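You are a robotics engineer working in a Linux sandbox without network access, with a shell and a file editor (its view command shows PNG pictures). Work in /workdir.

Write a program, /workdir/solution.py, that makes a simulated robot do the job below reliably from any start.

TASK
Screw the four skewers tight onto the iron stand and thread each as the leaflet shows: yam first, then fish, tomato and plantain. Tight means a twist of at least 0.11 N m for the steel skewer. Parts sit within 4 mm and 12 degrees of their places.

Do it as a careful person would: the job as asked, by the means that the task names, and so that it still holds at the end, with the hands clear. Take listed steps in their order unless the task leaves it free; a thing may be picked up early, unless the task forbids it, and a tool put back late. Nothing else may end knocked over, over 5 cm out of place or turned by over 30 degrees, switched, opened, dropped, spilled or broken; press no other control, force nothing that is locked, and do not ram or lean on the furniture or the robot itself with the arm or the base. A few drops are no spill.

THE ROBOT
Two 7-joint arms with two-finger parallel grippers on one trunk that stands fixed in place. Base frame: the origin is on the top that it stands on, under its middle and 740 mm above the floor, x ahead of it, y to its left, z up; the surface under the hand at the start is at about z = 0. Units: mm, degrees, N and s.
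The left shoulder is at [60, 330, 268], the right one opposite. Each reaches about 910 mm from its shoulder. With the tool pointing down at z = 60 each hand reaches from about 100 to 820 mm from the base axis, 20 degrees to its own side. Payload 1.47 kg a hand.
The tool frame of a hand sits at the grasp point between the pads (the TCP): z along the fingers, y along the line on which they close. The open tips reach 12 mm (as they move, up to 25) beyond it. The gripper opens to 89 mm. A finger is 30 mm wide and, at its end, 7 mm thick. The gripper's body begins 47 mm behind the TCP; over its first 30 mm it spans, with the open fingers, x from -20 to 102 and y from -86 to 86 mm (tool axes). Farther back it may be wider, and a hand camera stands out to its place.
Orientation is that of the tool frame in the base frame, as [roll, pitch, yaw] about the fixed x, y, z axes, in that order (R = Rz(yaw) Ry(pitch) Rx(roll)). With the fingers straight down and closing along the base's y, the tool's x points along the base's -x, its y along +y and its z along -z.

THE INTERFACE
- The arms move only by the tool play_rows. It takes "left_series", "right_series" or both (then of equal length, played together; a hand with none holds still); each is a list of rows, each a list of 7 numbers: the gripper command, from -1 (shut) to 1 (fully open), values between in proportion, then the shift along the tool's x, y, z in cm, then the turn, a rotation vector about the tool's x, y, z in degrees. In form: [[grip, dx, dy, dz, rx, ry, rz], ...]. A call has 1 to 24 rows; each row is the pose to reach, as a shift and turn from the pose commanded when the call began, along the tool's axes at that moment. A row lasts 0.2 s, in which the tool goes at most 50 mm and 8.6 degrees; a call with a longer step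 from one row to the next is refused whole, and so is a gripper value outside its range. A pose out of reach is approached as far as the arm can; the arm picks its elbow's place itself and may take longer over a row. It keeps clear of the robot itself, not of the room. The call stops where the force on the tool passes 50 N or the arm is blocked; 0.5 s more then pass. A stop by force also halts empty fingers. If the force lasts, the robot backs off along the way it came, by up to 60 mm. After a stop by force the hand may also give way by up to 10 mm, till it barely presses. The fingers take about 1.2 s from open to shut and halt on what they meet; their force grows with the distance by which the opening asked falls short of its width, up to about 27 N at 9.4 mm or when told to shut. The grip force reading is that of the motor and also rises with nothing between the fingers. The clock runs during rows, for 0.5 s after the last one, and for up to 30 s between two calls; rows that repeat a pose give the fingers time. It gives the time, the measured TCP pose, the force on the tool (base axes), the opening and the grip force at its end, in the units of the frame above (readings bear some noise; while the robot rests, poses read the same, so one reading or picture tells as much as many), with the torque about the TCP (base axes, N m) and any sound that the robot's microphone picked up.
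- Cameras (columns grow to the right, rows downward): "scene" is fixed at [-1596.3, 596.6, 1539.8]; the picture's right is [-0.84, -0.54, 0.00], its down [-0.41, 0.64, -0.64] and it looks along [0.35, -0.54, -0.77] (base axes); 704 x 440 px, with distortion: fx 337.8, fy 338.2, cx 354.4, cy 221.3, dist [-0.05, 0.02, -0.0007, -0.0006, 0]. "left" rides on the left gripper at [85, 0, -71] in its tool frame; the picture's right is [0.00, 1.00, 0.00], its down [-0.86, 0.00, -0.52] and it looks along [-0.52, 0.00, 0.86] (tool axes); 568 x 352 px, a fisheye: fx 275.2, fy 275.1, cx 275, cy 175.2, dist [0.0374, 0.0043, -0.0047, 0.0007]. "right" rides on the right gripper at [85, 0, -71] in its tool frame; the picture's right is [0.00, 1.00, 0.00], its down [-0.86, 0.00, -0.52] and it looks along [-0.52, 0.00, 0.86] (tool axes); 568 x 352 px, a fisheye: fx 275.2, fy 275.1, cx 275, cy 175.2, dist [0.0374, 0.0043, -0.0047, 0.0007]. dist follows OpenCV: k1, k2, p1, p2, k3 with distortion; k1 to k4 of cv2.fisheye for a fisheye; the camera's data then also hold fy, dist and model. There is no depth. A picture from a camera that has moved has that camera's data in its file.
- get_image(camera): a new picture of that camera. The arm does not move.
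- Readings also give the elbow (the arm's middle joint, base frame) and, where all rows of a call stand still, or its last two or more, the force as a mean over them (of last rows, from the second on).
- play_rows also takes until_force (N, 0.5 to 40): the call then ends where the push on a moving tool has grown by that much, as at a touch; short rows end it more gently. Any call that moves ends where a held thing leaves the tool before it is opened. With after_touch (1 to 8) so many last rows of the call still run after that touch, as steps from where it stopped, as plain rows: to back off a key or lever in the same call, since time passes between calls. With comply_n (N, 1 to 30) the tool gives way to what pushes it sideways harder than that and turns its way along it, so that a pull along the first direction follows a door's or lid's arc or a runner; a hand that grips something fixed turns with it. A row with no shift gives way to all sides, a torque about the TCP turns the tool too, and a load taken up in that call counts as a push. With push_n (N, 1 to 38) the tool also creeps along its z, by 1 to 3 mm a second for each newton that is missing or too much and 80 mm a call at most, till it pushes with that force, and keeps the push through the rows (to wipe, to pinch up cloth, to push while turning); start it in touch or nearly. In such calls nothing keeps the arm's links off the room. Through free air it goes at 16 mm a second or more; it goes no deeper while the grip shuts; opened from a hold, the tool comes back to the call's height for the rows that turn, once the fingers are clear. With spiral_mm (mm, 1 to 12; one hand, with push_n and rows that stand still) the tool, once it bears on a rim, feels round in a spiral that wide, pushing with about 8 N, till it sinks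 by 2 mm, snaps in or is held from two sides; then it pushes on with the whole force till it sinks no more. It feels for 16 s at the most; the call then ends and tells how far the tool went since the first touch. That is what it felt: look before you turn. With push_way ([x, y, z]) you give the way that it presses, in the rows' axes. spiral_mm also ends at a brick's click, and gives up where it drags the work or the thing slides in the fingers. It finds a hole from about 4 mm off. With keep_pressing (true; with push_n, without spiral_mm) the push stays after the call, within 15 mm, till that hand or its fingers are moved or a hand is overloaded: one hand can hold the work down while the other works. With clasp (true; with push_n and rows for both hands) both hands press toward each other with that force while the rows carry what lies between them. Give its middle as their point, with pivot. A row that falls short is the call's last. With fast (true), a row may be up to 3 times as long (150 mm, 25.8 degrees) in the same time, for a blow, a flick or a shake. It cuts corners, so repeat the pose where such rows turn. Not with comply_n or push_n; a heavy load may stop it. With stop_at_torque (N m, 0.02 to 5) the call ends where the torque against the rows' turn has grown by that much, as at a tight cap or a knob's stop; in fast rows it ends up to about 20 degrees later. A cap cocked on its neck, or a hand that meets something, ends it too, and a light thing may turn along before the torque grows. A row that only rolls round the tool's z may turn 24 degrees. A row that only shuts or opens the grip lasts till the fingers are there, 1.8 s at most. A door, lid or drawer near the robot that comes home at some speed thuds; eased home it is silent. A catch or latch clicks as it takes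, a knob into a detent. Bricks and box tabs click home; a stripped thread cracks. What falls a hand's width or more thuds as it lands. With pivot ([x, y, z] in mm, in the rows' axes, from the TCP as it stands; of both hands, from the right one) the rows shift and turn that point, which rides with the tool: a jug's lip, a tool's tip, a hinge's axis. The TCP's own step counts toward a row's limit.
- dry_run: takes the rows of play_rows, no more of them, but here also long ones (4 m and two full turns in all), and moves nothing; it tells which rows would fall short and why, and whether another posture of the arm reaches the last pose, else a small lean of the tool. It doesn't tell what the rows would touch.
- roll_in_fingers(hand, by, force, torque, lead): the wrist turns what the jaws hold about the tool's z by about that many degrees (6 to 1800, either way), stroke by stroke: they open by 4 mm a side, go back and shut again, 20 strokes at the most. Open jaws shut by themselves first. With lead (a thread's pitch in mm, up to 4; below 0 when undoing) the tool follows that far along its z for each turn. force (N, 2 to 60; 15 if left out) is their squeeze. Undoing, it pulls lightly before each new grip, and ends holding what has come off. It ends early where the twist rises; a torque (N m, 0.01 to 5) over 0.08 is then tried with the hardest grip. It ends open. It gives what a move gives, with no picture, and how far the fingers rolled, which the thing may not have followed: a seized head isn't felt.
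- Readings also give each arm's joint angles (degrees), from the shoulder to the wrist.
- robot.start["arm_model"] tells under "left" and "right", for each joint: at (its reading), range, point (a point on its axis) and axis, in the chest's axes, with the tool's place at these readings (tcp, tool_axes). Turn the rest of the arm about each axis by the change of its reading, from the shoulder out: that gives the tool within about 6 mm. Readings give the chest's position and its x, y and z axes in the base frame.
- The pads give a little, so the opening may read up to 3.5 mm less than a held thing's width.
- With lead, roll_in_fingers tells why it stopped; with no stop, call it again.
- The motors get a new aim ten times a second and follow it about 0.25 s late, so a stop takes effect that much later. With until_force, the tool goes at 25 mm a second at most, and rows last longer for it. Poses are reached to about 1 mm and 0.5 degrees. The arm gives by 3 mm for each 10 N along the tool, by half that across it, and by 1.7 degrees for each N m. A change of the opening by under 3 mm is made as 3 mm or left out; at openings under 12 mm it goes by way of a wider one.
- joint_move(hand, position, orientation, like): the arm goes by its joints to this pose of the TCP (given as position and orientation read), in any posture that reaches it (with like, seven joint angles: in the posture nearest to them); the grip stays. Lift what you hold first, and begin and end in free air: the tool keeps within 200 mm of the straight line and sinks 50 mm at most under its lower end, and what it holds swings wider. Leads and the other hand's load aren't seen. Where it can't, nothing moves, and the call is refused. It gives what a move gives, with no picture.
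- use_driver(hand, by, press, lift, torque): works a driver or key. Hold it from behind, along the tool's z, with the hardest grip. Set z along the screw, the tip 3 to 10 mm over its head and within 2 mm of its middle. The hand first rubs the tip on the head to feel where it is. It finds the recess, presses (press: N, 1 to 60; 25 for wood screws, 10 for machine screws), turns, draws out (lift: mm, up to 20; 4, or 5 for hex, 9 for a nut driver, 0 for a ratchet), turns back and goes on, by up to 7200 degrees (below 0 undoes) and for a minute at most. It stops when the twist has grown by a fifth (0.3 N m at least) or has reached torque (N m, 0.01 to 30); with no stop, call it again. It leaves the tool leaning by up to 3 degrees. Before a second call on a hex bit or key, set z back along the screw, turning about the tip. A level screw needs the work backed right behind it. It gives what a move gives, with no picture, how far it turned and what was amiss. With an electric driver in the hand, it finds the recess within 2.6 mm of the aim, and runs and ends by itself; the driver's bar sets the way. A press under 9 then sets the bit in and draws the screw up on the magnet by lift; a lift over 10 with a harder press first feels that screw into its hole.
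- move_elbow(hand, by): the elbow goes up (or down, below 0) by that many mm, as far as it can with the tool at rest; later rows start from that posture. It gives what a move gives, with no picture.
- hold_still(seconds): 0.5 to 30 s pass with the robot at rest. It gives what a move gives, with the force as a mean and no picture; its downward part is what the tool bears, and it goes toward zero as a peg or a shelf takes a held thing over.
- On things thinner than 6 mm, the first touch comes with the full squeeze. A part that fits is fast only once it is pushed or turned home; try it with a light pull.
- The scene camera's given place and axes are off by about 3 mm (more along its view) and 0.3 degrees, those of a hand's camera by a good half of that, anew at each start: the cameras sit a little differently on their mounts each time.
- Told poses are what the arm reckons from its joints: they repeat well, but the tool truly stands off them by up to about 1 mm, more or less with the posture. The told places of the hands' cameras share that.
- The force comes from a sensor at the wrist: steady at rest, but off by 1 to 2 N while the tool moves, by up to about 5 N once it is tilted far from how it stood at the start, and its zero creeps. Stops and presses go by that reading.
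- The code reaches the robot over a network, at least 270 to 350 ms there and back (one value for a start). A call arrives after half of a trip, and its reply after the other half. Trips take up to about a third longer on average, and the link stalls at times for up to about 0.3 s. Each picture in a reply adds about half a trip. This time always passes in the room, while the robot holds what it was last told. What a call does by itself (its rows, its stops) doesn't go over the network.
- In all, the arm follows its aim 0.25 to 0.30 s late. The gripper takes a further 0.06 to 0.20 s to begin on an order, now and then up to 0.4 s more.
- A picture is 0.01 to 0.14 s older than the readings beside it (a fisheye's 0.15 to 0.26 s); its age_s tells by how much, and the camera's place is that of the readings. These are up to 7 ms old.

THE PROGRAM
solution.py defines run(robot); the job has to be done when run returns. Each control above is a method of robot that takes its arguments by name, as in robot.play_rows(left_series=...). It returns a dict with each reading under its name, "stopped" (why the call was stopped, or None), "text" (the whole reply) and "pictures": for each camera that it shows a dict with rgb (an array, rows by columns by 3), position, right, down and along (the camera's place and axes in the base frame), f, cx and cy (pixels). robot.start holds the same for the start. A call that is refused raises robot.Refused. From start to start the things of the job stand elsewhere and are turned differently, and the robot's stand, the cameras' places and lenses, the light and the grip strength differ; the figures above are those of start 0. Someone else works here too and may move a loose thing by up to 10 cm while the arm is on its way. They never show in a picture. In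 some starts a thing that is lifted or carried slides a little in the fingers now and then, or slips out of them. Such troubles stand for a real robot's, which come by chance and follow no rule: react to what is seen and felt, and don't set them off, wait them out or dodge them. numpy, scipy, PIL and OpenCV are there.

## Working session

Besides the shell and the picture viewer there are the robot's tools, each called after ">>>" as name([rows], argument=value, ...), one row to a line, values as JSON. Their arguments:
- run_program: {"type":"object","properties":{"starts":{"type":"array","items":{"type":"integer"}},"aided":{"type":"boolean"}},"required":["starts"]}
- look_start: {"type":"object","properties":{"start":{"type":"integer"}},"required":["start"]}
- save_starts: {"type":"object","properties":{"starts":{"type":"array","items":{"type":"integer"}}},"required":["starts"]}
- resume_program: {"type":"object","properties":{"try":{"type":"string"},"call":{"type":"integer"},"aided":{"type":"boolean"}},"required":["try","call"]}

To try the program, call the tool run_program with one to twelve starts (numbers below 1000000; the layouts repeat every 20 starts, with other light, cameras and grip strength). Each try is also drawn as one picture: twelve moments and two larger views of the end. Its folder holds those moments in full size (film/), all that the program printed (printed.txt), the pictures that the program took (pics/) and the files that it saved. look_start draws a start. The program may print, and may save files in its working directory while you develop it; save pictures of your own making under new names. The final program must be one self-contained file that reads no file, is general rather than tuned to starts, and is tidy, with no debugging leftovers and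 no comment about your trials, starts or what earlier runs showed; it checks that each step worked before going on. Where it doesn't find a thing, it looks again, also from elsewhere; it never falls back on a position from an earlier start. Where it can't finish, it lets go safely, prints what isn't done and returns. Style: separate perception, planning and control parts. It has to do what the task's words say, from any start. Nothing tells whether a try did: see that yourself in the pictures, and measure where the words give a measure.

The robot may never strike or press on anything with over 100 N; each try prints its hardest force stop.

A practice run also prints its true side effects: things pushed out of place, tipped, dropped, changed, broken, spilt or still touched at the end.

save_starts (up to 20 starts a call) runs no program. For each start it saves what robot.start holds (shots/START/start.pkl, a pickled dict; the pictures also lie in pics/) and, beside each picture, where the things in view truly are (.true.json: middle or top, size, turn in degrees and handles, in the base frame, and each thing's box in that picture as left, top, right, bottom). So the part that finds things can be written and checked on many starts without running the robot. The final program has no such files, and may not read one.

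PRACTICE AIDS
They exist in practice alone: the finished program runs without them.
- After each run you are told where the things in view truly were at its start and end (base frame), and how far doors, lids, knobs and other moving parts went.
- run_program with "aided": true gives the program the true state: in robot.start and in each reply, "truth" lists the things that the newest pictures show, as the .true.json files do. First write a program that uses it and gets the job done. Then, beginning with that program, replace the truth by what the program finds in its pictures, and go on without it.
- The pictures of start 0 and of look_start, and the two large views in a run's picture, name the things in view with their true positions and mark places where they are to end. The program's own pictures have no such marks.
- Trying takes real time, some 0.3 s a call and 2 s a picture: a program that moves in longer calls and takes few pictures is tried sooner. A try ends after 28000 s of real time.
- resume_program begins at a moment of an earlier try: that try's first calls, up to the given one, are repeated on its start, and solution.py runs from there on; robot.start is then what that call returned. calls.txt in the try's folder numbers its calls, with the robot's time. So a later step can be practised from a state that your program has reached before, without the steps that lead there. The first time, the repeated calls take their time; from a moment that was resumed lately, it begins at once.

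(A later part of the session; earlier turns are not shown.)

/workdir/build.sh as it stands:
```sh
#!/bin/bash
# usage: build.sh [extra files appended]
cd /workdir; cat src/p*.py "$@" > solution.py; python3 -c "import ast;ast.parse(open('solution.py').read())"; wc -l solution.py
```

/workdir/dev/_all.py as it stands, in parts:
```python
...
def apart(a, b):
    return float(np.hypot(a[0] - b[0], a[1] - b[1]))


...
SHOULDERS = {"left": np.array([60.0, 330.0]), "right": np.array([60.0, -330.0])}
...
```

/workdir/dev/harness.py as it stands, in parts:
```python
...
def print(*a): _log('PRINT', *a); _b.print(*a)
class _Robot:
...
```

```bash
cd /workdir; grep "turn_foot" runs/040_start525/log.txt | head -9 | cut -c1-150; for r in 036_start502 036_start506 039_start522 039_start520; do echo $r; grep "lower_over_tip\|shows_on" runs/$r/log.txt | head -16| cut -c1-150; done; cd dev; python3 t29.py 036_start502 036_start506 039_start522 039_start520; head -5 ../runs/036_start502/calls.txt; cat rv.py
```

```text
 187.6 #97 turn_foot (left, [ 290.7 -237.4], (28.00)) -> 0.21 pos [ 295.3 -231.9   46.2] F [-0.1 -0.2 -0.2] gap 35.6 sq 0.0 q [  41   38   19  105   5
 196.9 #104 turn_foot (left, [ 290.7 -237.4], (4.00, 4.00, 4.00)) -> 0.18 pos [ 294.6 -232.    46.3] F [-0.3 -0.1 -0.4] gap 35.6 sq 0.0 q [  41   38  
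 208.5 #112 turn_foot (left, [ 290.7 -237.4], (4.00, 4.00, 4.00)) -> 0.06 pos [ 294.1 -231.6   47.7] F [-0.4  0.  -0.5] gap 36.0 sq 0.0 q [  40   36  
 222.3 #122 turn_foot (left, [ 290.7 -237.4], (4.00, 4.00, 4.00)) -> 0.15 pos [ 293.8 -230.5   46.5] F [-0.4 -0.1 -0.5] gap 36.0 sq 0.0 q [  41   35  
 232.9 #130 turn_foot (left, [ 290.7 -237.4], (4.00, 4.00, 4.00)) -> 0.16 pos [ 295.5 -231.5   46.7] F [-0.3  0.1 -0.5] gap 35.6 sq 0.1 q [  40   38  
 243.9 #138 turn_foot (left, [ 290.7 -237.4], (4.00, 4.00, 4.00)) -> 0.09 pos [ 294.  -230.7   47. ] F [-0.6 -0.2 -0.5] gap 36.0 sq 0.0 q [  40   36  
 255.6 #146 turn_foot (left, [ 290.7 -237.4], (4.00, 4.00, 4.00)) -> 0.08 pos [ 293.5 -229.6   46.8] F [-0.4 -0.1 -0.6] gap 36.0 sq 0.1 q [  40   35  
 265.2 #153 turn_foot (left, [ 290.7 -237.4], (4.00, 4.00, 4.00)) -> 0.19 pos [ 295.3 -231.9   47.1] F [-0.4  0.  -0.6] gap 35.6 sq 0.1 q [  40   39  
 403.9 #224 turn_foot (left, [ 367.1 -226.3], (28.00)) -> 0.17 pos [ 371.  -220.6   46.2] F [-0.3  0.2 -0.4] gap 35.6 sq 0.1 q [  32   45   21   95   
036_start502
 642.8 #308 lower_over_tip (left, [ 0.4  0.  27.8], 97.00) -> True pos [ 268.8 -226.8   97.1] F [ 0.9 -0.8  0.5] gap 30.4 sq 5.6 q [ 63  32   7  95  -
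 647.5 #312 shows_on_skewer (yam, [ 268.7 -227.5], 54.00) -> 1.00 
 672.1 #325 lower_over_tip (left, [ 0.2  0.  27.1], 97.00) -> True pos [ 345.9 -223.3   96.9] F [ 0.5 -0.5  0.7] gap 30.0 sq 5.4 q [ 58  37   6  86  -
 677.1 #329 shows_on_skewer (yam, [ 346.3 -223.4], 54.00) -> 1.00 
 702.3 #342 lower_over_tip (left, [ 0.3  0.  27.1], 97.00) -> True pos [ 265.  -149.2   97. ] F [ 0.9 -0.6  0.3] gap 30.0 sq 6.2 q [ 58  20  10 115  -
 707.2 #346 shows_on_skewer (yam, [ 264.6 -149.8], 54.00) -> 1.00 
 734.9 #360 lower_over_tip (left, [ 0.3  0.  27.4], 97.00) -> True pos [ 342.4 -146.1   97.3] F [ 0.6 -0.4  0.9] gap 29.6 sq 5.7 q [ 57  24   3 107  -
 740.2 #364 shows_on_skewer (yam, [ 342.3 -145.8], 54.00) -> 1.00 
 782.0 #385 lower_over_tip (right, [-0.6  0.  27.8], 97.00) -> True pos [ 268.4 -227.    97.3] F [-0.2  0.4  0.4] gap 28.8 sq 6.5 q [ 26 -39   1 173  
 787.2 #389 shows_on_skewer (fish, [ 269.  -227.6], 75.00) -> 1.00 
 813.9 #404 lower_over_tip (right, [-0.3  0.  29.6], 97.00) -> True pos [ 346.6 -223.6   97.8] F [-0.1  0.2  0.3] gap 28.4 sq 4.9 q [ 26 -19  -6 160  
 819.0 #408 shows_on_skewer (fish, [ 346.7 -223.8], 75.00) -> 1.00 
 849.1 #425 lower_over_tip (right, [-0.2  0.  27.3], 97.00) -> True pos [ 265.4 -149.6   98. ] F [0.1 0.2 0.5] gap 28.1 sq 6.1 q [ 33 -27  10 166   7 
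 854.1 #429 shows_on_skewer (fish, [ 265.3 -149.9], 75.00) -> 1.00 
 906.9 #457 lower_over_tip (right, [-0.7  0.  26.8], 97.00) -> True pos [ 343.2 -145.4   96.6] F [0.  0.1 0.5] gap 28.4 sq 4.8 q [ 31 -12   2 154   1 
 911.9 #461 shows_on_skewer (fish, [ 343.  -146.1], 75.00) -> 1.00 
036_start506
 618.8 #306 lower_over_tip (left, [ 0.3  0.  27. ], 97.00) -> True pos [ 259.8 -242.9   96.5] F [ 0.2  0.2 -0.5] gap 30.0 sq 5.7 q [ 65  34   7  92  -
 623.6 #310 shows_on_skewer (yam, [ 260.1 -243.5], 54.00) -> 1.00 
 649.4 #324 lower_over_tip (left, [ 0.2  0.  26.9], 97.00) -> True pos [ 337.9 -242.4   96.9] F [ 0.3  0.4 -0.1] gap 30.0 sq 5.2 q [ 61  40   4  82  -
 654.4 #328 shows_on_skewer (yam, [ 337.9 -242.8], 54.00) -> 1.00 
 720.7 #367 lower_over_tip (left, [ 0.7  0.  26.8], 97.00) -> True pos [ 259.5 -164.8   96.8] F [ 0.2  0.1 -0.2] gap 30.0 sq 4.5 q [ 66  21   2 112  -
 725.5 #371 shows_on_skewer (yam, [ 259.4 -165.7], 54.00) -> 1.00 
 749.5 #384 lower_over_tip (left, [-0.4  0.  30.9], 97.00) -> True pos [ 336.3 -164.2   96.3] F [ 0.5 -0.3 -0.3] gap 30.0 sq 5.5 q [  63   27   -2  10
 754.3 #388 shows_on_skewer (yam, [ 337.2 -165.1], 54.00) -> 0.99 
 793.4 #409 lower_over_tip (right, [ 0.1  0.  27.2], 97.00) -> True pos [ 260.1 -242.3   95.8] F [-0.1  0.  -0.4] gap 28.9 sq 4.6 q [ 22 -43   2 176  
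 798.3 #413 shows_on_skewer (fish, [ 259.9 -242.6], 75.00) -> 1.00 
 823.7 #428 lower_over_tip (right, [ 0.6  0.  26.8], 97.00) -> True pos [ 337.6 -243.2   96.3] F [ 0.1  0.1 -0.4] gap 28.5 sq 5.3 q [ 22 -22  -5 163  
 828.6 #432 shows_on_skewer (fish, [ 337.7 -242.3], 75.00) -> 1.00 
 853.0 #446 lower_over_tip (right, [ 0.6  0.  26.5], 97.00) -> True pos [ 258.8 -166.1   96. ] F [-0.1  0.5 -0.6] gap 28.9 sq 3.3 q [ 31 -31  10 169  
 857.9 #450 shows_on_skewer (fish, [ 259.6 -164.8], 75.00) -> 1.00 
 907.3 #477 lower_over_tip (right, [ 0.2  0.  26.5], 97.00) -> True pos [ 337.8 -165.1   96. ] F [-0.1  0.  -0.6] gap 28.5 sq 3.1 q [ 27 -15   4 157  
 912.1 #481 shows_on_skewer (fish, [ 337.4 -164.5], 75.00) -> 1.00 
039_start522
 665.9 #323 lower_over_tip (left, [-0.4  0.  27.3], 97.00) -> True pos [ 268.3 -227.2   96.8] F [-0.1  0.1  0. ] gap 30.1 sq 5.4 q [ 68  32   2  95  -
 670.9 #327 shows_on_skewer (yam, [ 268.8 -227.5], 54.00) -> 1.00 
 695.6 #340 lower_over_tip (left, [-0.1  0.  27.8], 97.00) -> True pos [ 346.1 -224.    96.6] F [-0.9 -0.1  0.1] gap 29.6 sq 6.8 q [ 63  38  -1  86   
 700.8 #344 shows_on_skewer (yam, [ 346.5 -223.8], 54.00) -> 1.00 
 726.1 #357 lower_over_tip (left, [-0.3  0.  27.3], 97.00) -> True pos [ 264.9 -149.7   96.9] F [-0.7 -0.3  0.5] gap 30.7 sq 6.4 q [ 66  19   1 115   
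 731.1 #361 shows_on_skewer (yam, [ 265.1 -149.8], 54.00) -> 1.00 
 756.1 #374 lower_over_tip (left, [ 0.3  0.  26.9], 97.00) -> True pos [ 342.6 -145.7   96.9] F [-0.6 -0.1  0.3] gap 30.1 sq 4.3 q [ 62  25  -2 107   
 761.0 #378 shows_on_skewer (yam, [ 342.8 -146.1], 54.00) -> 1.00 
 802.9 #400 lower_over_tip (right, [-0.6  0.  27.3], 97.00) -> True pos [ 267.8 -226.2   98. ] F [ 0.2 -0.4 -0.1] gap 28.8 sq 7.1 q [  9 -40  22 172  
 807.9 #404 shows_on_skewer (fish, [ 268.  -227.1], 75.00) -> 1.00 
 835.6 #420 lower_over_tip (right, [-0.   0.  27.8], 97.00) -> True pos [ 345.5 -223.5   97.5] F [ 0.3 -0.2  0.5] gap 28.5 sq 4.8 q [  2 -20  20 160  
 840.7 #424 shows_on_skewer (fish, [ 345.7 -223.7], 75.00) -> 1.00 
 870.4 #441 lower_over_tip (right, [ 0.3  0.  27.8], 97.00) -> True pos [ 263.8 -150.3   98.4] F [ 0.3  0.1 -0.1] gap 28.0 sq 5.5 q [ 11 -32  34 165  
 875.5 #445 shows_on_skewer (fish, [ 264.6 -149.4], 75.00) -> 1.00 
 928.2 #473 lower_over_tip (right, [-0.5  0.  27. ], 97.00) -> True pos [ 342.3 -145.5   97.3] F [0. 0. 0.] gap 28.5 sq 4.8 q [  4 -14  30 154  11  39
 933.1 #477 shows_on_skewer (fish, [ 342.3 -146. ], 75.00) -> 1.00 
039_start520
 700.5 #366 lower_over_tip (left, [-0.3  0.  26.4], 97.00) -> True pos [ 213.  -196.8   97. ] F [0.  0.4 0. ] gap 29.9 sq 5.2 q [ 63  24  12 108  -6  
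 705.2 #370 shows_on_skewer (yam, [ 212.4 -196.5], 54.00) -> 1.00 
 732.7 #384 lower_over_tip (left, [-0.2  0.  26.8], 97.00) -> True pos [ 290.4 -188.1   96.3] F [-0.2 -0.1 -0.1] gap 30.4 sq 6.9 q [ 59  27   8 103  -
 737.7 #388 shows_on_skewer (yam, [ 289.7 -188. ], 54.00) -> 1.00 
 835.8 #433 lower_over_tip (left, [ 0.6  0.  26.9], 97.00) -> True pos [ 205.4 -118.8   97. ] F [-0.4  0.6  0.8] gap 29.9 sq 4.7 q [ 56  12  16 126  -
 840.6 #437 shows_on_skewer (yam, [ 203.9 -119.1], 54.00) -> 1.00 
 888.6 #461 lower_over_tip (left, [-0.1  0.  26.8], 97.00) -> True pos [ 281.8 -110.9   97.4] F [0.2 1.  0.1] gap 29.9 sq 3.6 q [ 53  15  11 122  -4  
 893.5 #465 shows_on_skewer (yam, [ 281.2 -110.7], 54.00) -> 1.00 
 933.5 #486 lower_over_tip (right, [-0.1  0.  26.4], 97.00) -> True pos [ 213.  -197.7   97.1] F [-0.1  0.2 -0.1] gap 28.3 sq 3.7 q [ 16 -55  34 177  
 938.5 #490 shows_on_skewer (fish, [ 213.  -197.6], 75.00) -> 1.00 
 961.8 #504 lower_over_tip (right, [-0.   0.  26.9], 97.00) -> True pos [ 290.1 -188.9   96.6] F [-0.2  0.1  0.2] gap 28.3 sq 5.3 q [  5 -31  31 166  
 966.0 #508 shows_on_skewer (fish, [ 290.4 -189.1], 75.00) -> 0.99 
1014.1 #534 lower_over_tip (right, [-0.2  0.  27.2], 97.00) -> True pos [ 204.2 -120.5   97.3] F [ 0.3  0.  -0.3] gap 28.3 sq 5.1 q [ 13 -44  50 167  
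1019.2 #538 shows_on_skewer (fish, [ 204.6 -120.3], 75.00) -> 1.00 
1073.3 #568 lower_over_tip (right, [-0.3  0.  27. ], 97.00) -> True pos [ 281.4 -111.7   97. ] F [ 0.1 -0.2  0.1] gap 28.3 sq 4.6 q [ 29 -18  17 159  
1078.2 #572 shows_on_skewer (fish, [ 281.9 -111.8], 75.00) -> 0.99 
502 ('yam ', 3) hand 0 held -2 on [8]
502 ('yam ', 2) hand 0 held -2 on [9, 8]
502 ('fish', 3) hand 0 held -4 on [16]
506 ('fish', 3) hand 0 held -2 on [14]
520 ('yam ', 0) hand 0 held -5 on [8]
522 ('fish', 2) hand 1 held 1 on [11]
yam  16 hand 0.33071891388307384 held -0.75 1.8200274723201295 drop 3.3125 4.7791049109639765 later -0.0625 0.7473912964438374 end>12 0.0
fish 16 hand 0.33071891388307384 held 0.1875 2.3774658252012792 drop 2.75 7.215434844830906 later 0.0 0.0 end>12 0.125
1 3.6 s play_rows
2 5.3 s move_elbow
3 9.1 s play_rows
4 9.5 s get_image
5 11.8 s play_rows
"""views of runs made with the harness"""
import sys, os, glob, json, numpy as np, cv2, functools
sys.path.insert(0, '/workdir/dev')
src = ''.join(open(f).read() for f in sorted(glob.glob('/workdir/src/p*.py')))
open('/workdir/dev/_all.py', 'w').write(src)
from _all import *
np.set_printoptions(suppress=True, precision=2, linewidth=200, legacy='1.25')
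@functools.cache
def meta(d):
    if not d.startswith('/'): d = glob.glob('/workdir/runs/' + d)[-1]
    M = json.load(open(d + '/meta.json'))
    F = sorted([f for f in glob.glob(d + '/pics/*.png') if not os.path.basename(f).startswith('000')], key=lambda f: int(os.path.basename(f).split('_')[0]))
    F = F[-len(M):] if len(F) > len(M) else F
    for m, f in zip(M, F):
        m['file'] = f; m['run'] = d; m['p'] = np.array(m['p']); m['R'] = np.array(m['R'])
        m['err'] = np.array([k for k in M if k['side'] == m['side']][-1]['mount'][2])
    return M[:len(F)]
def mkview(m):
    d = json.load(open(m['file'][:-4] + '.json')); d['rgb'] = cv2.imread(m['file'])[:, :, ::-1]
    v = View(d, m['p'], m['gap'], Mount(np.array(m['mount'][0]), np.array(m['mount'][1]), m['err'])); v.rgb = d['rgb'].astype(np.float32)
    return v
def atcall(d, n): return min(meta(d), key=lambda m: abs(m['n'] - n))
def tr(m, n): return [t for t in m['truth'] if n in t['name']]
def save(name, ims, cols, scale=1):
    h = max(i.shape[0] for i in ims); w = max(i.shape[1] for i in ims)
    ims = [np.pad(np.clip(i if i.ndim == 3 else np.dstack([i] * 3), 0, 255).astype(np.uint8), ((0, h - i.shape[0] + 1), (0, w - i.shape[1] + 1), (0, 0))) for i in ims]
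    while len(ims) % cols: ims.append(np.zeros_like(ims[0]))
    im = np.vstack([np.hstack(ims[i:i + cols]) for i in range(0, len(ims), cols)])
    cv2.imwrite('/workdir/pics/' + name, cv2.resize(im, None, fx=scale, fy=scale, interpolation=cv2.INTER_CUBIC if scale > 1 else cv2.INTER_AREA)[:, :, ::-1])
if __name__ == '__main__':
    ims = []
    for a in sys.argv[1:]:
        d, ns = a.split(':')
        for n in ns.split(','): m = atcall(d, int(n)); print(m['file'], m['tag'], m['p']); ims.append(cv2.imread(m['file'])[:, :, ::-1])
    save('a.png', ims, 2 if len(ims) < 5 else 3)
```

```bash
cd /workdir; cat src/p3_parts.py
```

```text
# ---- loose skewers and pieces of food --------------------------------------------------


LEAST_OUTLINE = {YAM: 0.55, FISH: 0.33, TOMATO: 0.75, PLANTAIN: 0.6}
FALLEN_LEVEL = FOOT_RADIUS + TRAY_FLOOR / 2


@dataclass(eq=False)
class Skewer:
    place: np.ndarray
    quality: float
    floor: float = TRAY_FLOOR


@dataclass(eq=False)
class Fallen:
    """A skewer on its side: the middle of its foot, and the way that its tip points."""
    place: np.ndarray
    yaw: float
    quality: float


@dataclass(eq=False)
class Piece:
    food: Food
    place: np.ndarray
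    yaw: float
    quality: float
    pinkness: float
    floor: float = TRAY_FLOOR


def steel_on_tray(view):
    """Light where steel shows against the teal tray or shade."""
    return 2 * view.red - view.logs[..., 1]


def steel_on_wood(view):
    """Light where steel shows against the wooden top."""
    return view.logs[..., 2] - view.red


def ring_colours(view, centre, radii, z):
    """Log colours (n, 3) on rings round a centre."""
    rings = centre + np.array(radii)[:, None, None] * heading(np.arange(0, 360, 10))
    return view.sample(lifted(rings, z), view.logs)[0].reshape(-1, 3)


def tints(logs):
    """Warmth (red over green) and yellowness (green over blue) of log colours."""
    return logs[..., 0] - logs[..., 1], logs[..., 1] - logs[..., 2]


def find_standing_skewers(view, steel, near, reach):
    """The upright skewers, found by the tops of their feet in an image that shows steel light."""
    z = TRAY_FLOOR + FOOT_HEIGHT
    places, votes = ring_votes(view, steel, near, reach, z, (FOOT_RADIUS - 3, FOOT_RADIUS + 3), 0.35, 1.5)
    found = []
    for guess in peaks(places, votes, 0.55, 13):
        centre, quality = fit_disc(view, steel, guess, z, FOOT_RADIUS, 0.25)
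        warmth, yellowness = tints(np.median(ring_colours(view, centre, [6.0, 8.0], z), 0))
        if quality > 0.55 and -0.12 < warmth < 0.25 and yellowness < 0.35:
            if rod_edges(view, centre + 0.75 * NUDGES, z + 5, TRAY_FLOOR + SKEWER_LENGTH).max() > 0.5:
                found.append(Skewer(centre, quality))
    return found


def fit_fallen(view, steel, near):
    """The skewer on its side that best fits a foot seen near a place."""
    def score(poses):
        feet, along, across = poses[:, None, :2], heading(poses[:, 2:]), heading(poses[:, 2:] + 90)

        def edge(lengths, offsets, outward, runs, soft):
            outline = feet + np.reshape(lengths, (-1, 1)) * along + np.reshape(offsets, (-1, 1)) * across
            step = edge_step(view, steel, outline, outward, FALLEN_LEVEL, 2.0)
            return np.tanh(step.reshape(len(poses), runs, -1).mean(2) / soft)

        # The foot's flanks mirror the ground, so they are sampled twice as far apart as the other edges.
        rod = np.minimum(*(edge(np.linspace(13, 85, 30), s * ROD_RADIUS, s * across, 5, 0.06) for s in (1, -1)))
        sides = np.minimum(*(edge(np.linspace(-6, 6, 7), s * 10.0, 2 * s * across, 1, 0.08) for s in (1, -1)))
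        ends = sum(edge(s * FOOT_HEIGHT / 2, [-8, -7, -6, 6, 7, 8], s * along, 1, 0.12) for s in (1, -1))
        foot = 0.5 * sides[:, 0] + 0.25 * ends[:, 0]
        return 0.3 * (rod.mean(1) + foot) + 0.4 * np.minimum(rod.mean(1), foot)

    poses = np.array([(*near + 2.0 * nudge, yaw) for nudge in NUDGES for yaw in range(0, 360, 2)])
    best, quality = climb(score, poses[np.argmax(score(poses))], [1.2, 1.2, 1.2])
    teal = max(0.0, 0.05 - np.percentile(tints(ring_colours(view, best[:2], [6.5], FALLEN_LEVEL))[0], 25))
    return Fallen(best[:2], best[2], quality - teal)


def find_fallen_skewers(view, near, reach):
    """The skewers that lie on their sides. Steel is warmer than the teal tray and less yellow than wood or food."""
    found = []
    for steel in (np.subtract(*tints(view.logs)), steel_on_wood(view)):
        places, votes = ring_votes(view, steel, near, reach, FALLEN_LEVEL, (5.0, 17.0), 0.08, 1.5)
        found += [fit_fallen(view, steel, guess) for guess in peaks(places, votes, 0.5, 13)
                  if abs(np.median(tints(ring_colours(view, guess, [3.0, 6.0], FALLEN_LEVEL))[0]) - 0.1) < 0.25]
    return [fallen for fallen in found if fallen.quality > 0.45]


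def food_round(view, hole, z, pale):
    """The food whose colours lie round a hole (or None), and how pink it is. Pale flesh is taken as told."""
    warmths, yellows = tints(ring_colours(view, hole, [5.0, 7.0, 9.0, 11.0], z))
    if np.percentile(warmths - yellows, 75) > 0.45:
        return TOMATO, 0.0
    logs = ring_colours(view, hole, [6.5, 8.0, 9.5, 11.0], z)
    warmths, yellows = tints(logs)
    red, warmth, yellowness = np.median(logs[:, 0]), np.median(warmths), np.median(yellows)
    if np.mean(np.abs(logs[:, 0] - red) < 0.4) < 0.88 or warmth < -0.05 or yellowness < 0:
        return None, 0.0
    glare = (np.exp(red) / 261) ** 4
    marbling = np.percentile(warmths, 90) - np.percentile(warmths, 10)
    return PLANTAIN if warmth + yellowness > 0.85 - 0.37 * glare else pale, float(warmth + 2 * marbling - yellowness)


def side_outline(food, yaws):
    """Points and outward normals (yaws, n, 2) round a piece, in four runs of equal length."""
    angles = np.arange(-41.25, 315, 7.5)
    if not food.square:
        normals = heading(angles + yaws[:, None])
        return food.width / 2 * normals, normals
    sides = np.round(angles / 90) * 90 + yaws[:, None]
    along = wrap(angles, 90) / 45 * 11.0
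    return 15.2 * heading(sides) + along[:, None] * heading(sides + 90), heading(sides)


def fit_outline(view, food, centre):
    """The turn of a piece, and how much of its outline shows (0 to 1)."""
    yaws = np.arange(-45.0, 45.0, 3.0) if food.square else np.zeros(1)
    points, normals = side_outline(food, yaws)
    facing = np.sum(normals * (view.place[:2] - centre - points), -1) / (view.place[2] - TRAY_FLOOR)
    if food is TOMATO:
        z = TRAY_FLOOR + food.height / 2 - 5.5 * np.tanh(facing)
    else:
        z = TRAY_FLOOR + np.where(facing > 0, 3.0, food.height - 3)
    steps = np.stack([edge_step(view, view.logs, centre + points + slack * normals, normals, z, 1.5)
                      for slack in (-1.5, -0.5, 0.5, 1.5)])
    if food is FISH:
        warmth, yellowness = tints(steps)
        strength = np.tanh((warmth - yellowness) / 0.15)
    else:
        strength = np.tanh(np.linalg.norm(steps, axis=-1) / 0.45)
    scores = strength.reshape(4, len(yaws), 4, -1).mean(3).max(0).mean(1)
    scores = ndimage.gaussian_filter1d(scores, 2.0, mode="wrap")
    return float(yaws[np.argmax(scores)]), float(scores.max())


def fit_hole(view, near, top):
    return fit_disc(view, -view.red, near, top - 1.0, HOLE_RADIUS, 0.25)


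def find_pieces(view, near, reach, pale):
    """The pieces of food that lie with their holes upright."""
    z = TRAY_FLOOR + 22.0
    places, votes = ring_votes(view, view.red, near, reach, z, (7.0, 1.0), 0.4, 1.25)
    found = []
    for guess in peaks(places, votes, 0.7, 13):
        food, pinkness = food_round(view, guess, z, pale)
        if food is None:
            continue
        top = TRAY_FLOOR + food.height
        centre, hole = fit_hole(view, view.on_level(view.pixels(at(guess, z)), top - 1), top)
        if hole < 0.75:
            continue
        yaw, outline = fit_outline(view, food, centre)
        if outline > LEAST_OUTLINE[food]:
            found.append(Piece(food, centre, yaw, hole + outline, pinkness))
    return found


def beyond(outline, place):
    """How far a place lies outside an outline; without one, nothing lies outside."""
    return 0.0 if outline is None else -cv2.pointPolygonTest(outline, place.tolist(), True)


def on_its_floor(view, thing, tray):
    """Parts are sought at a tray's level; one found beyond the tray's outline lies lower, on the bare top."""
    if beyond(tray, thing.place) < TRAY_MARGIN:
        return thing
    top = FOOT_HEIGHT if isinstance(thing, Skewer) else thing.food.height
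    return replace(thing, place=view.on_level(view.pixels(at(thing.place, TRAY_FLOOR + top)), top), floor=0.0)


def slide_of_held(view, offset):
    """How far a held piece has slid down from the tool offset of its top's middle, and how well its hole shows."""
    fits = []
    for slide in (0.0, 4.0, 8.0, 12.0):
        top = view.from_tool(offset + slide * UP)
        centre, quality = fit_hole(view, top, top[2])
        fits.append((quality, view.to_tool(at(centre, top[2] - 1.0))))
    quality, seen = max(fits, key=lambda fit: fit[0])
    camera = view.to_tool(view.place)
    hole = camera + (seen - camera) * (offset[0] - camera[0]) / (seen[0] - camera[0])
    return hole[2] - 1.0 - offset[2], quality


def colour_match(logs, food):
    """Which of these log colours could be this food's."""
    warmth, yellowness = tints(logs)
    if food is TOMATO:
        return warmth > 0.9
    if food is PLANTAIN:
        return (yellowness > 0.6) & (warmth > 0.1) & (warmth < 0.85)
    if food is FISH:
        return (warmth > 0.03) & (warmth < 0.7) & (yellowness < warmth + 0.1)
    return (warmth > -0.05) & (warmth < 0.3) & (yellowness > warmth + 0.1) & (yellowness < 0.6)


def shows_on_skewer(view, food, stud, top):
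    """The share of a ring round a skewer, at the height of a piece's top, that has the food's colour."""
    radii = {TOMATO: [8.0, 10.0, 12.0], PLANTAIN: [6.0, 8.5, 11.0]}.get(food, [9.0, 11.0, 13.0])
    logs = ring_colours(view, stud, radii, top - 7 if food is TOMATO else top)
    dish = np.percentile(ring_colours(view, stud, [20.0, 24.0], BOSS_TOP)[:, 0], 25)
    return float(np.mean(colour_match(logs, food) & (logs[:, 0] > dish + 0.5)))
```

```bash
cd /workdir; cat > dev/x9.py <<'EOF'


# practice: ways to release a piece
def run(robot):
    r = _Robot(robot); s = robot.start
    side = min(SHOULDERS, key=lambda k: s[k + '_position'][2])
    p = np.array(s[side + '_position']); gap = s[side + '_finger_gap']
    def op(w, n=1, dz=0.0):
        a = r.play_rows(**{side + '_series': [[2 * w / 89 - 1, 0, 0, dz * (i + 1) / n, 0, 0, 0] for i in range(n)]})
        print('open', w, 'gap', a[side + '_finger_gap'], a[side + '_finger_force'], show(a))
    def show(a):
        a = r.get_image(camera=side)
        return [(t['name'][:4], t['centre'], t['yaw']) for t in a['truth'] if apart(t['centre'], p) < 8 and t['name'][:4] in ('fish', 'yam ')]
    print(side, gap, s[side + '_orientation'], show(s))
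    exec(VARIANT)
EOF
mk(){ echo "VARIANT = '$1'" > dev/x9v.py; ./build.sh dev/harness.py dev/x9.py dev/x9v.py; }; mk 'op(29.7); op(32.7); op(38)'
```

```text
1715 solution.py
```

>>> resume_program(try="036_start502", call=404, aided=true)

```text
start 502: the program ran to its end; ended at 820 s after 7 calls; force stops 0; side effects: none; picture: runs/041_start502/film.png
truly, at the start (base frame, mm): iron skewer stand middle [306.0, -188.0, 13.0], turned -87.0 degrees; yam chunk middle [259.0, 152.0, 15.0], turned -90.0 degrees; fish chunk middle [246.0, -359.0, 15.0], turned -86.0 degrees; cherry tomato middle [251.0, -425.0, 17.0], turned -86.0 degrees; plantain chunk middle [323.0, 152.0, 14.0], turned -90.0 degrees; yam chunk middle [259.0, 94.0, 15.0], turned -90.0 degrees; fish chunk middle [304.0, -355.0, 15.0], turned -86.0 degrees; cherry tomato middle [309.0, -421.0, 17.0], turned -86.0 degrees; plantain chunk middle [323.0, 94.0, 14.0], turned -90.0 degrees; yam chunk middle [259.0, 36.0, 15.0], turned -90.0 degrees; fish chunk middle [362.0, -351.0, 15.0], turned -86.0 degrees; cherry tomato middle [367.0, -416.0, 17.0], turned -86.0 degrees; plantain chunk middle [341.0, 34.0, 14.0], turned 171.0 degrees; yam chunk middle [259.0, -22.0, 15.0], turned -90.0 degrees; fish chunk middle [420.0, -346.0, 15.0], turned -86.0 degrees; cherry tomato middle [425.0, -412.0, 17.0], turned -86.0 degrees
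truly, at the end (base frame, mm): iron skewer stand middle [306.0, -187.0, 13.0], turned -87.0 degrees; yam chunk middle [343.0, -146.0, 43.0], turned -87.0 degrees; fish chunk middle [246.0, -359.0, 15.0], turned -86.0 degrees; cherry tomato middle [251.0, -425.0, 17.0], turned -86.0 degrees; plantain chunk middle [323.0, 152.0, 14.0], turned -90.0 degrees; yam chunk middle [265.0, -150.0, 43.0], turned -78.0 degrees; fish chunk middle [304.0, -355.0, 15.0], turned -86.0 degrees; cherry tomato middle [309.0, -421.0, 17.0], turned -86.0 degrees; plantain chunk middle [323.0, 94.0, 14.0], turned -90.0 degrees; yam chunk middle [347.0, -224.0, 43.0], turned -87.0 degrees; fish chunk middle [347.0, -224.0, 65.0], turned -87.0 degrees; cherry tomato middle [367.0, -416.0, 17.0], turned -86.0 degrees; plantain chunk middle [341.0, 34.0, 14.0], turned 171.0 degrees; yam chunk middle [269.0, -228.0, 43.0], turned -79.0 degrees; fish chunk middle [269.0, -228.0, 65.0], turned -71.0 degrees; cherry tomato middle [425.0, -412.0, 17.0], turned -86.0 degrees
right 28.4 [180.0, -0.2, 93.1] [('yam ', [347.0, -224.0, 43.0], -87.0), ('fish', [347.0, -224.0, 79.0], -87.0)]
open 29.7 gap 28.4 5.0 [('yam ', [347.0, -224.0, 43.0], -87.0), ('fish', [347.0, -224.0, 79.0], -87.0)]
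open 32.7 gap 32.8 0.2 [('yam ', [347.0, -224.0, 43.0], -87.0), ('fish', [347.0, -224.0, 65.0], -87.0)]
open 38 gap 38.0 0.2 [('yam ', [347.0, -224.0, 43.0], -87.0), ('fish', [347.0, -224.0, 65.0], -87.0)]
```

```bash
cd /workdir; mk(){ echo "VARIANT = '$1'" > dev/x9v.py; ./build.sh dev/harness.py dev/x9.py dev/x9v.py; }; mk 'op(gap+1.6); op(gap+3); op(38)'
```

```text
1715 solution.py
```

>>> resume_program(try="036_start502", call=385, aided=true)

```text
start 502: the program ran to its end; ended at 789 s after 7 calls; force stops 0; side effects: none; picture: runs/042_start502/film.png
truly, at the start (base frame, mm): iron skewer stand middle [306.0, -188.0, 13.0], turned -87.0 degrees; yam chunk middle [259.0, 152.0, 15.0], turned -90.0 degrees; fish chunk middle [246.0, -359.0, 15.0], turned -86.0 degrees; cherry tomato middle [251.0, -425.0, 17.0], turned -86.0 degrees; plantain chunk middle [323.0, 152.0, 14.0], turned -90.0 degrees; yam chunk middle [259.0, 94.0, 15.0], turned -90.0 degrees; fish chunk middle [304.0, -355.0, 15.0], turned -86.0 degrees; cherry tomato middle [309.0, -421.0, 17.0], turned -86.0 degrees; plantain chunk middle [323.0, 94.0, 14.0], turned -90.0 degrees; yam chunk middle [259.0, 36.0, 15.0], turned -90.0 degrees; fish chunk middle [362.0, -351.0, 15.0], turned -86.0 degrees; cherry tomato middle [367.0, -416.0, 17.0], turned -86.0 degrees; plantain chunk middle [341.0, 34.0, 14.0], turned 171.0 degrees; yam chunk middle [259.0, -22.0, 15.0], turned -90.0 degrees; fish chunk middle [420.0, -346.0, 15.0], turned -86.0 degrees; cherry tomato middle [425.0, -412.0, 17.0], turned -86.0 degrees
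truly, at the end (base frame, mm): iron skewer stand middle [306.0, -187.0, 13.0], turned -87.0 degrees; yam chunk middle [343.0, -146.0, 43.0], turned -87.0 degrees; fish chunk middle [246.0, -359.0, 15.0], turned -86.0 degrees; cherry tomato middle [251.0, -425.0, 17.0], turned -86.0 degrees; plantain chunk middle [323.0, 152.0, 14.0], turned -90.0 degrees; yam chunk middle [265.0, -150.0, 43.0], turned -78.0 degrees; fish chunk middle [304.0, -355.0, 15.0], turned -86.0 degrees; cherry tomato middle [309.0, -421.0, 17.0], turned -86.0 degrees; plantain chunk middle [323.0, 94.0, 14.0], turned -90.0 degrees; yam chunk middle [347.0, -224.0, 43.0], turned -87.0 degrees; fish chunk middle [362.0, -351.0, 15.0], turned -86.0 degrees; cherry tomato middle [367.0, -416.0, 17.0], turned -86.0 degrees; plantain chunk middle [341.0, 34.0, 14.0], turned 171.0 degrees; yam chunk middle [269.0, -228.0, 43.0], turned -79.0 degrees; fish chunk middle [269.0, -228.0, 65.0], turned -86.0 degrees; cherry tomato middle [425.0, -412.0, 17.0], turned -86.0 degrees
right 28.8 [179.8, -0.1, 92.9] [('yam ', [269.0, -228.0, 43.0], -79.0), ('fish', [269.0, -227.0, 80.0], -91.0)]
open 30.400000000000002 gap 31.2 0.0 [('yam ', [269.0, -228.0, 43.0], -79.0), ('fish', [269.0, -228.0, 65.0], -86.0)]
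open 31.8 gap 31.2 0.2 [('yam ', [269.0, -228.0, 43.0], -79.0), ('fish', [269.0, -228.0, 65.0], -86.0)]
open 38 gap 38.4 0.2 [('yam ', [269.0, -228.0, 43.0], -79.0), ('fish', [269.0, -228.0, 65.0], -86.0)]
```

```bash
cd /workdir; mk(){ echo "VARIANT = '$1'" > dev/x9v.py; ./build.sh dev/harness.py dev/x9.py dev/x9v.py; }; mk 'op(gap+3); op(38)'; ls runs | tail -3
```

```text
1715 solution.py
040_start526
041_start502
042_start502
```

>>> resume_program(try="036_start502", call=385, aided=true)

```text
start 502: the program ran to its end; ended at 787 s after 5 calls; force stops 0; side effects: none; picture: runs/043_start502/film.png
truly, at the start (base frame, mm): iron skewer stand middle [306.0, -188.0, 13.0], turned -87.0 degrees; yam chunk middle [259.0, 152.0, 15.0], turned -90.0 degrees; fish chunk middle [246.0, -359.0, 15.0], turned -86.0 degrees; cherry tomato middle [251.0, -425.0, 17.0], turned -86.0 degrees; plantain chunk middle [323.0, 152.0, 14.0], turned -90.0 degrees; yam chunk middle [259.0, 94.0, 15.0], turned -90.0 degrees; fish chunk middle [304.0, -355.0, 15.0], turned -86.0 degrees; cherry tomato middle [309.0, -421.0, 17.0], turned -86.0 degrees; plantain chunk middle [323.0, 94.0, 14.0], turned -90.0 degrees; yam chunk middle [259.0, 36.0, 15.0], turned -90.0 degrees; fish chunk middle [362.0, -351.0, 15.0], turned -86.0 degrees; cherry tomato middle [367.0, -416.0, 17.0], turned -86.0 degrees; plantain chunk middle [341.0, 34.0, 14.0], turned 171.0 degrees; yam chunk middle [259.0, -22.0, 15.0], turned -90.0 degrees; fish chunk middle [420.0, -346.0, 15.0], turned -86.0 degrees; cherry tomato middle [425.0, -412.0, 17.0], turned -86.0 degrees
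truly, at the end (base frame, mm): iron skewer stand middle [306.0, -187.0, 13.0], turned -87.0 degrees; yam chunk middle [343.0, -146.0, 43.0], turned -87.0 degrees; fish chunk middle [246.0, -359.0, 15.0], turned -86.0 degrees; cherry tomato middle [251.0, -425.0, 17.0], turned -86.0 degrees; plantain chunk middle [323.0, 152.0, 14.0], turned -90.0 degrees; yam chunk middle [265.0, -150.0, 43.0], turned -78.0 degrees; fish chunk middle [304.0, -355.0, 15.0], turned -86.0 degrees; cherry tomato middle [309.0, -421.0, 17.0], turned -86.0 degrees; plantain chunk middle [323.0, 94.0, 14.0], turned -90.0 degrees; yam chunk middle [347.0, -224.0, 43.0], turned -87.0 degrees; fish chunk middle [362.0, -351.0, 15.0], turned -86.0 degrees; cherry tomato middle [367.0, -416.0, 17.0], turned -86.0 degrees; plantain chunk middle [341.0, 34.0, 14.0], turned 171.0 degrees; yam chunk middle [269.0, -228.0, 43.0], turned -79.0 degrees; fish chunk middle [269.0, -228.0, 65.0], turned -86.0 degrees; cherry tomato middle [425.0, -412.0, 17.0], turned -86.0 degrees
right 28.8 [179.8, -0.1, 92.9] [('yam ', [269.0, -228.0, 43.0], -79.0), ('fish', [269.0, -227.0, 80.0], -91.0)]
open 31.8 gap 31.2 0.0 [('yam ', [269.0, -228.0, 43.0], -79.0), ('fish', [269.0, -228.0, 65.0], -86.0)]
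open 38 gap 38.4 0.2 [('yam ', [269.0, -228.0, 43.0], -79.0), ('fish', [269.0, -228.0, 65.0], -86.0)]
```

```bash
cd /workdir; sed -n 383,390p runs/036_start502/calls.txt; cat > dev/x9.py <<'EOF'


# practice: ways to release a piece
def run(robot):
    r = _Robot(robot); s = robot.start
    side = min(SHOULDERS, key=lambda k: s[k + '_position'][2])
    p = np.array(s[side + '_position']); gap = s[side + '_finger_gap']
    def op(w, n=1, dz=0.0):
        a = r.play_rows(**{side + '_series': [[round(2 * w / 89 - 1, 4), 0, 0, dz * (i + 1) / n, 0, 0, 0] for i in range(n)]})
        print('open', w, 'gap', a[side + '_finger_gap'], a[side + '_finger_force'], a['t'])
    def show():
        a = r.get_image(camera=side)
        print([(t['name'][:4], t['centre'], t['yaw']) for t in a['truth'] if apart(t['centre'], p) < 8 and t['name'][:4] in ('fish', 'yam ')])
    exec(VARIANT)
    show()
EOF
mk(){ echo "VARIANT = '$1'" > dev/x9v.py; ./build.sh dev/harness.py dev/x9.py dev/x9v.py; }; mk 'op(gap+3); op(38)'
```

```text
383 776.2 s play_rows
384 777.8 s play_rows
385 782.0 s play_rows
386 783.8 s play_rows
387 785.2 s play_rows
388 787.2 s play_rows
389 787.6 s get_image
390 789.9 s play_rows
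1715 solution.py
```

>>> resume_program(try="036_start502", call=385, aided=true)

```text
start 502: the program ran to its end; ended at 786 s after 3 calls; force stops 0; side effects: none; picture: runs/044_start502/film.png
truly, at the start (base frame, mm): iron skewer stand middle [306.0, -188.0, 13.0], turned -87.0 degrees; yam chunk middle [259.0, 152.0, 15.0], turned -90.0 degrees; fish chunk middle [246.0, -359.0, 15.0], turned -86.0 degrees; cherry tomato middle [251.0, -425.0, 17.0], turned -86.0 degrees; plantain chunk middle [323.0, 152.0, 14.0], turned -90.0 degrees; yam chunk middle [259.0, 94.0, 15.0], turned -90.0 degrees; fish chunk middle [304.0, -355.0, 15.0], turned -86.0 degrees; cherry tomato middle [309.0, -421.0, 17.0], turned -86.0 degrees; plantain chunk middle [323.0, 94.0, 14.0], turned -90.0 degrees; yam chunk middle [259.0, 36.0, 15.0], turned -90.0 degrees; fish chunk middle [362.0, -351.0, 15.0], turned -86.0 degrees; cherry tomato middle [367.0, -416.0, 17.0], turned -86.0 degrees; plantain chunk middle [341.0, 34.0, 14.0], turned 171.0 degrees; yam chunk middle [259.0, -22.0, 15.0], turned -90.0 degrees; fish chunk middle [420.0, -346.0, 15.0], turned -86.0 degrees; cherry tomato middle [425.0, -412.0, 17.0], turned -86.0 degrees
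truly, at the end (base frame, mm): iron skewer stand middle [306.0, -187.0, 13.0], turned -87.0 degrees; yam chunk middle [343.0, -146.0, 43.0], turned -87.0 degrees; fish chunk middle [246.0, -359.0, 15.0], turned -86.0 degrees; cherry tomato middle [251.0, -425.0, 17.0], turned -86.0 degrees; plantain chunk middle [323.0, 152.0, 14.0], turned -90.0 degrees; yam chunk middle [265.0, -150.0, 43.0], turned -78.0 degrees; fish chunk middle [304.0, -355.0, 15.0], turned -86.0 degrees; cherry tomato middle [309.0, -421.0, 17.0], turned -86.0 degrees; plantain chunk middle [323.0, 94.0, 14.0], turned -90.0 degrees; yam chunk middle [347.0, -224.0, 43.0], turned -87.0 degrees; fish chunk middle [362.0, -351.0, 15.0], turned -86.0 degrees; cherry tomato middle [367.0, -416.0, 17.0], turned -86.0 degrees; plantain chunk middle [341.0, 34.0, 14.0], turned 171.0 degrees; yam chunk middle [269.0, -228.0, 43.0], turned -79.0 degrees; fish chunk middle [269.0, -228.0, 65.0], turned -71.0 degrees; cherry tomato middle [425.0, -412.0, 17.0], turned -86.0 degrees
open 31.8 gap 31.2 0.0 783.8
open 38 gap 38.4 0.0 785.2
[('yam ', [269.0, -228.0, 43.0], -79.0), ('fish', [269.0, -228.0, 65.0], -71.0)]
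```

```bash
cd /workdir; mk(){ echo "VARIANT = '$1'" > dev/x9v.py; ./build.sh dev/harness.py dev/x9.py dev/x9v.py; }; mk 'op(gap+3); show(); op(38)'
```

```text
1715 solution.py
```

>>> resume_program(try="036_start502", call=385, aided=true)

```text
start 502: the program ran to its end; ended at 787 s after 4 calls; force stops 0; side effects: none; picture: runs/045_start502/film.png
truly, at the start (base frame, mm): iron skewer stand middle [306.0, -188.0, 13.0], turned -87.0 degrees; yam chunk middle [259.0, 152.0, 15.0], turned -90.0 degrees; fish chunk middle [246.0, -359.0, 15.0], turned -86.0 degrees; cherry tomato middle [251.0, -425.0, 17.0], turned -86.0 degrees; plantain chunk middle [323.0, 152.0, 14.0], turned -90.0 degrees; yam chunk middle [259.0, 94.0, 15.0], turned -90.0 degrees; fish chunk middle [304.0, -355.0, 15.0], turned -86.0 degrees; cherry tomato middle [309.0, -421.0, 17.0], turned -86.0 degrees; plantain chunk middle [323.0, 94.0, 14.0], turned -90.0 degrees; yam chunk middle [259.0, 36.0, 15.0], turned -90.0 degrees; fish chunk middle [362.0, -351.0, 15.0], turned -86.0 degrees; cherry tomato middle [367.0, -416.0, 17.0], turned -86.0 degrees; plantain chunk middle [341.0, 34.0, 14.0], turned 171.0 degrees; yam chunk middle [259.0, -22.0, 15.0], turned -90.0 degrees; fish chunk middle [420.0, -346.0, 15.0], turned -86.0 degrees; cherry tomato middle [425.0, -412.0, 17.0], turned -86.0 degrees
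truly, at the end (base frame, mm): iron skewer stand middle [306.0, -187.0, 13.0], turned -87.0 degrees; yam chunk middle [343.0, -146.0, 43.0], turned -87.0 degrees; fish chunk middle [246.0, -359.0, 15.0], turned -86.0 degrees; cherry tomato middle [251.0, -425.0, 17.0], turned -86.0 degrees; plantain chunk middle [323.0, 152.0, 14.0], turned -90.0 degrees; yam chunk middle [265.0, -150.0, 43.0], turned -78.0 degrees; fish chunk middle [304.0, -355.0, 15.0], turned -86.0 degrees; cherry tomato middle [309.0, -421.0, 17.0], turned -86.0 degrees; plantain chunk middle [323.0, 94.0, 14.0], turned -90.0 degrees; yam chunk middle [347.0, -224.0, 43.0], turned -87.0 degrees; fish chunk middle [362.0, -351.0, 15.0], turned -86.0 degrees; cherry tomato middle [367.0, -416.0, 17.0], turned -86.0 degrees; plantain chunk middle [341.0, 34.0, 14.0], turned 171.0 degrees; yam chunk middle [269.0, -228.0, 43.0], turned -79.0 degrees; fish chunk middle [269.0, -228.0, 65.0], turned -71.0 degrees; cherry tomato middle [425.0, -412.0, 17.0], turned -86.0 degrees
open 31.8 gap 31.2 0.0 783.8
[('yam ', [269.0, -228.0, 43.0], -79.0), ('fish', [269.0, -228.0, 65.0], -71.0)]
open 38 gap 38.4 0.2 785.9
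[('yam ', [269.0, -228.0, 43.0], -79.0), ('fish', [269.0, -228.0, 65.0], -71.0)]
```

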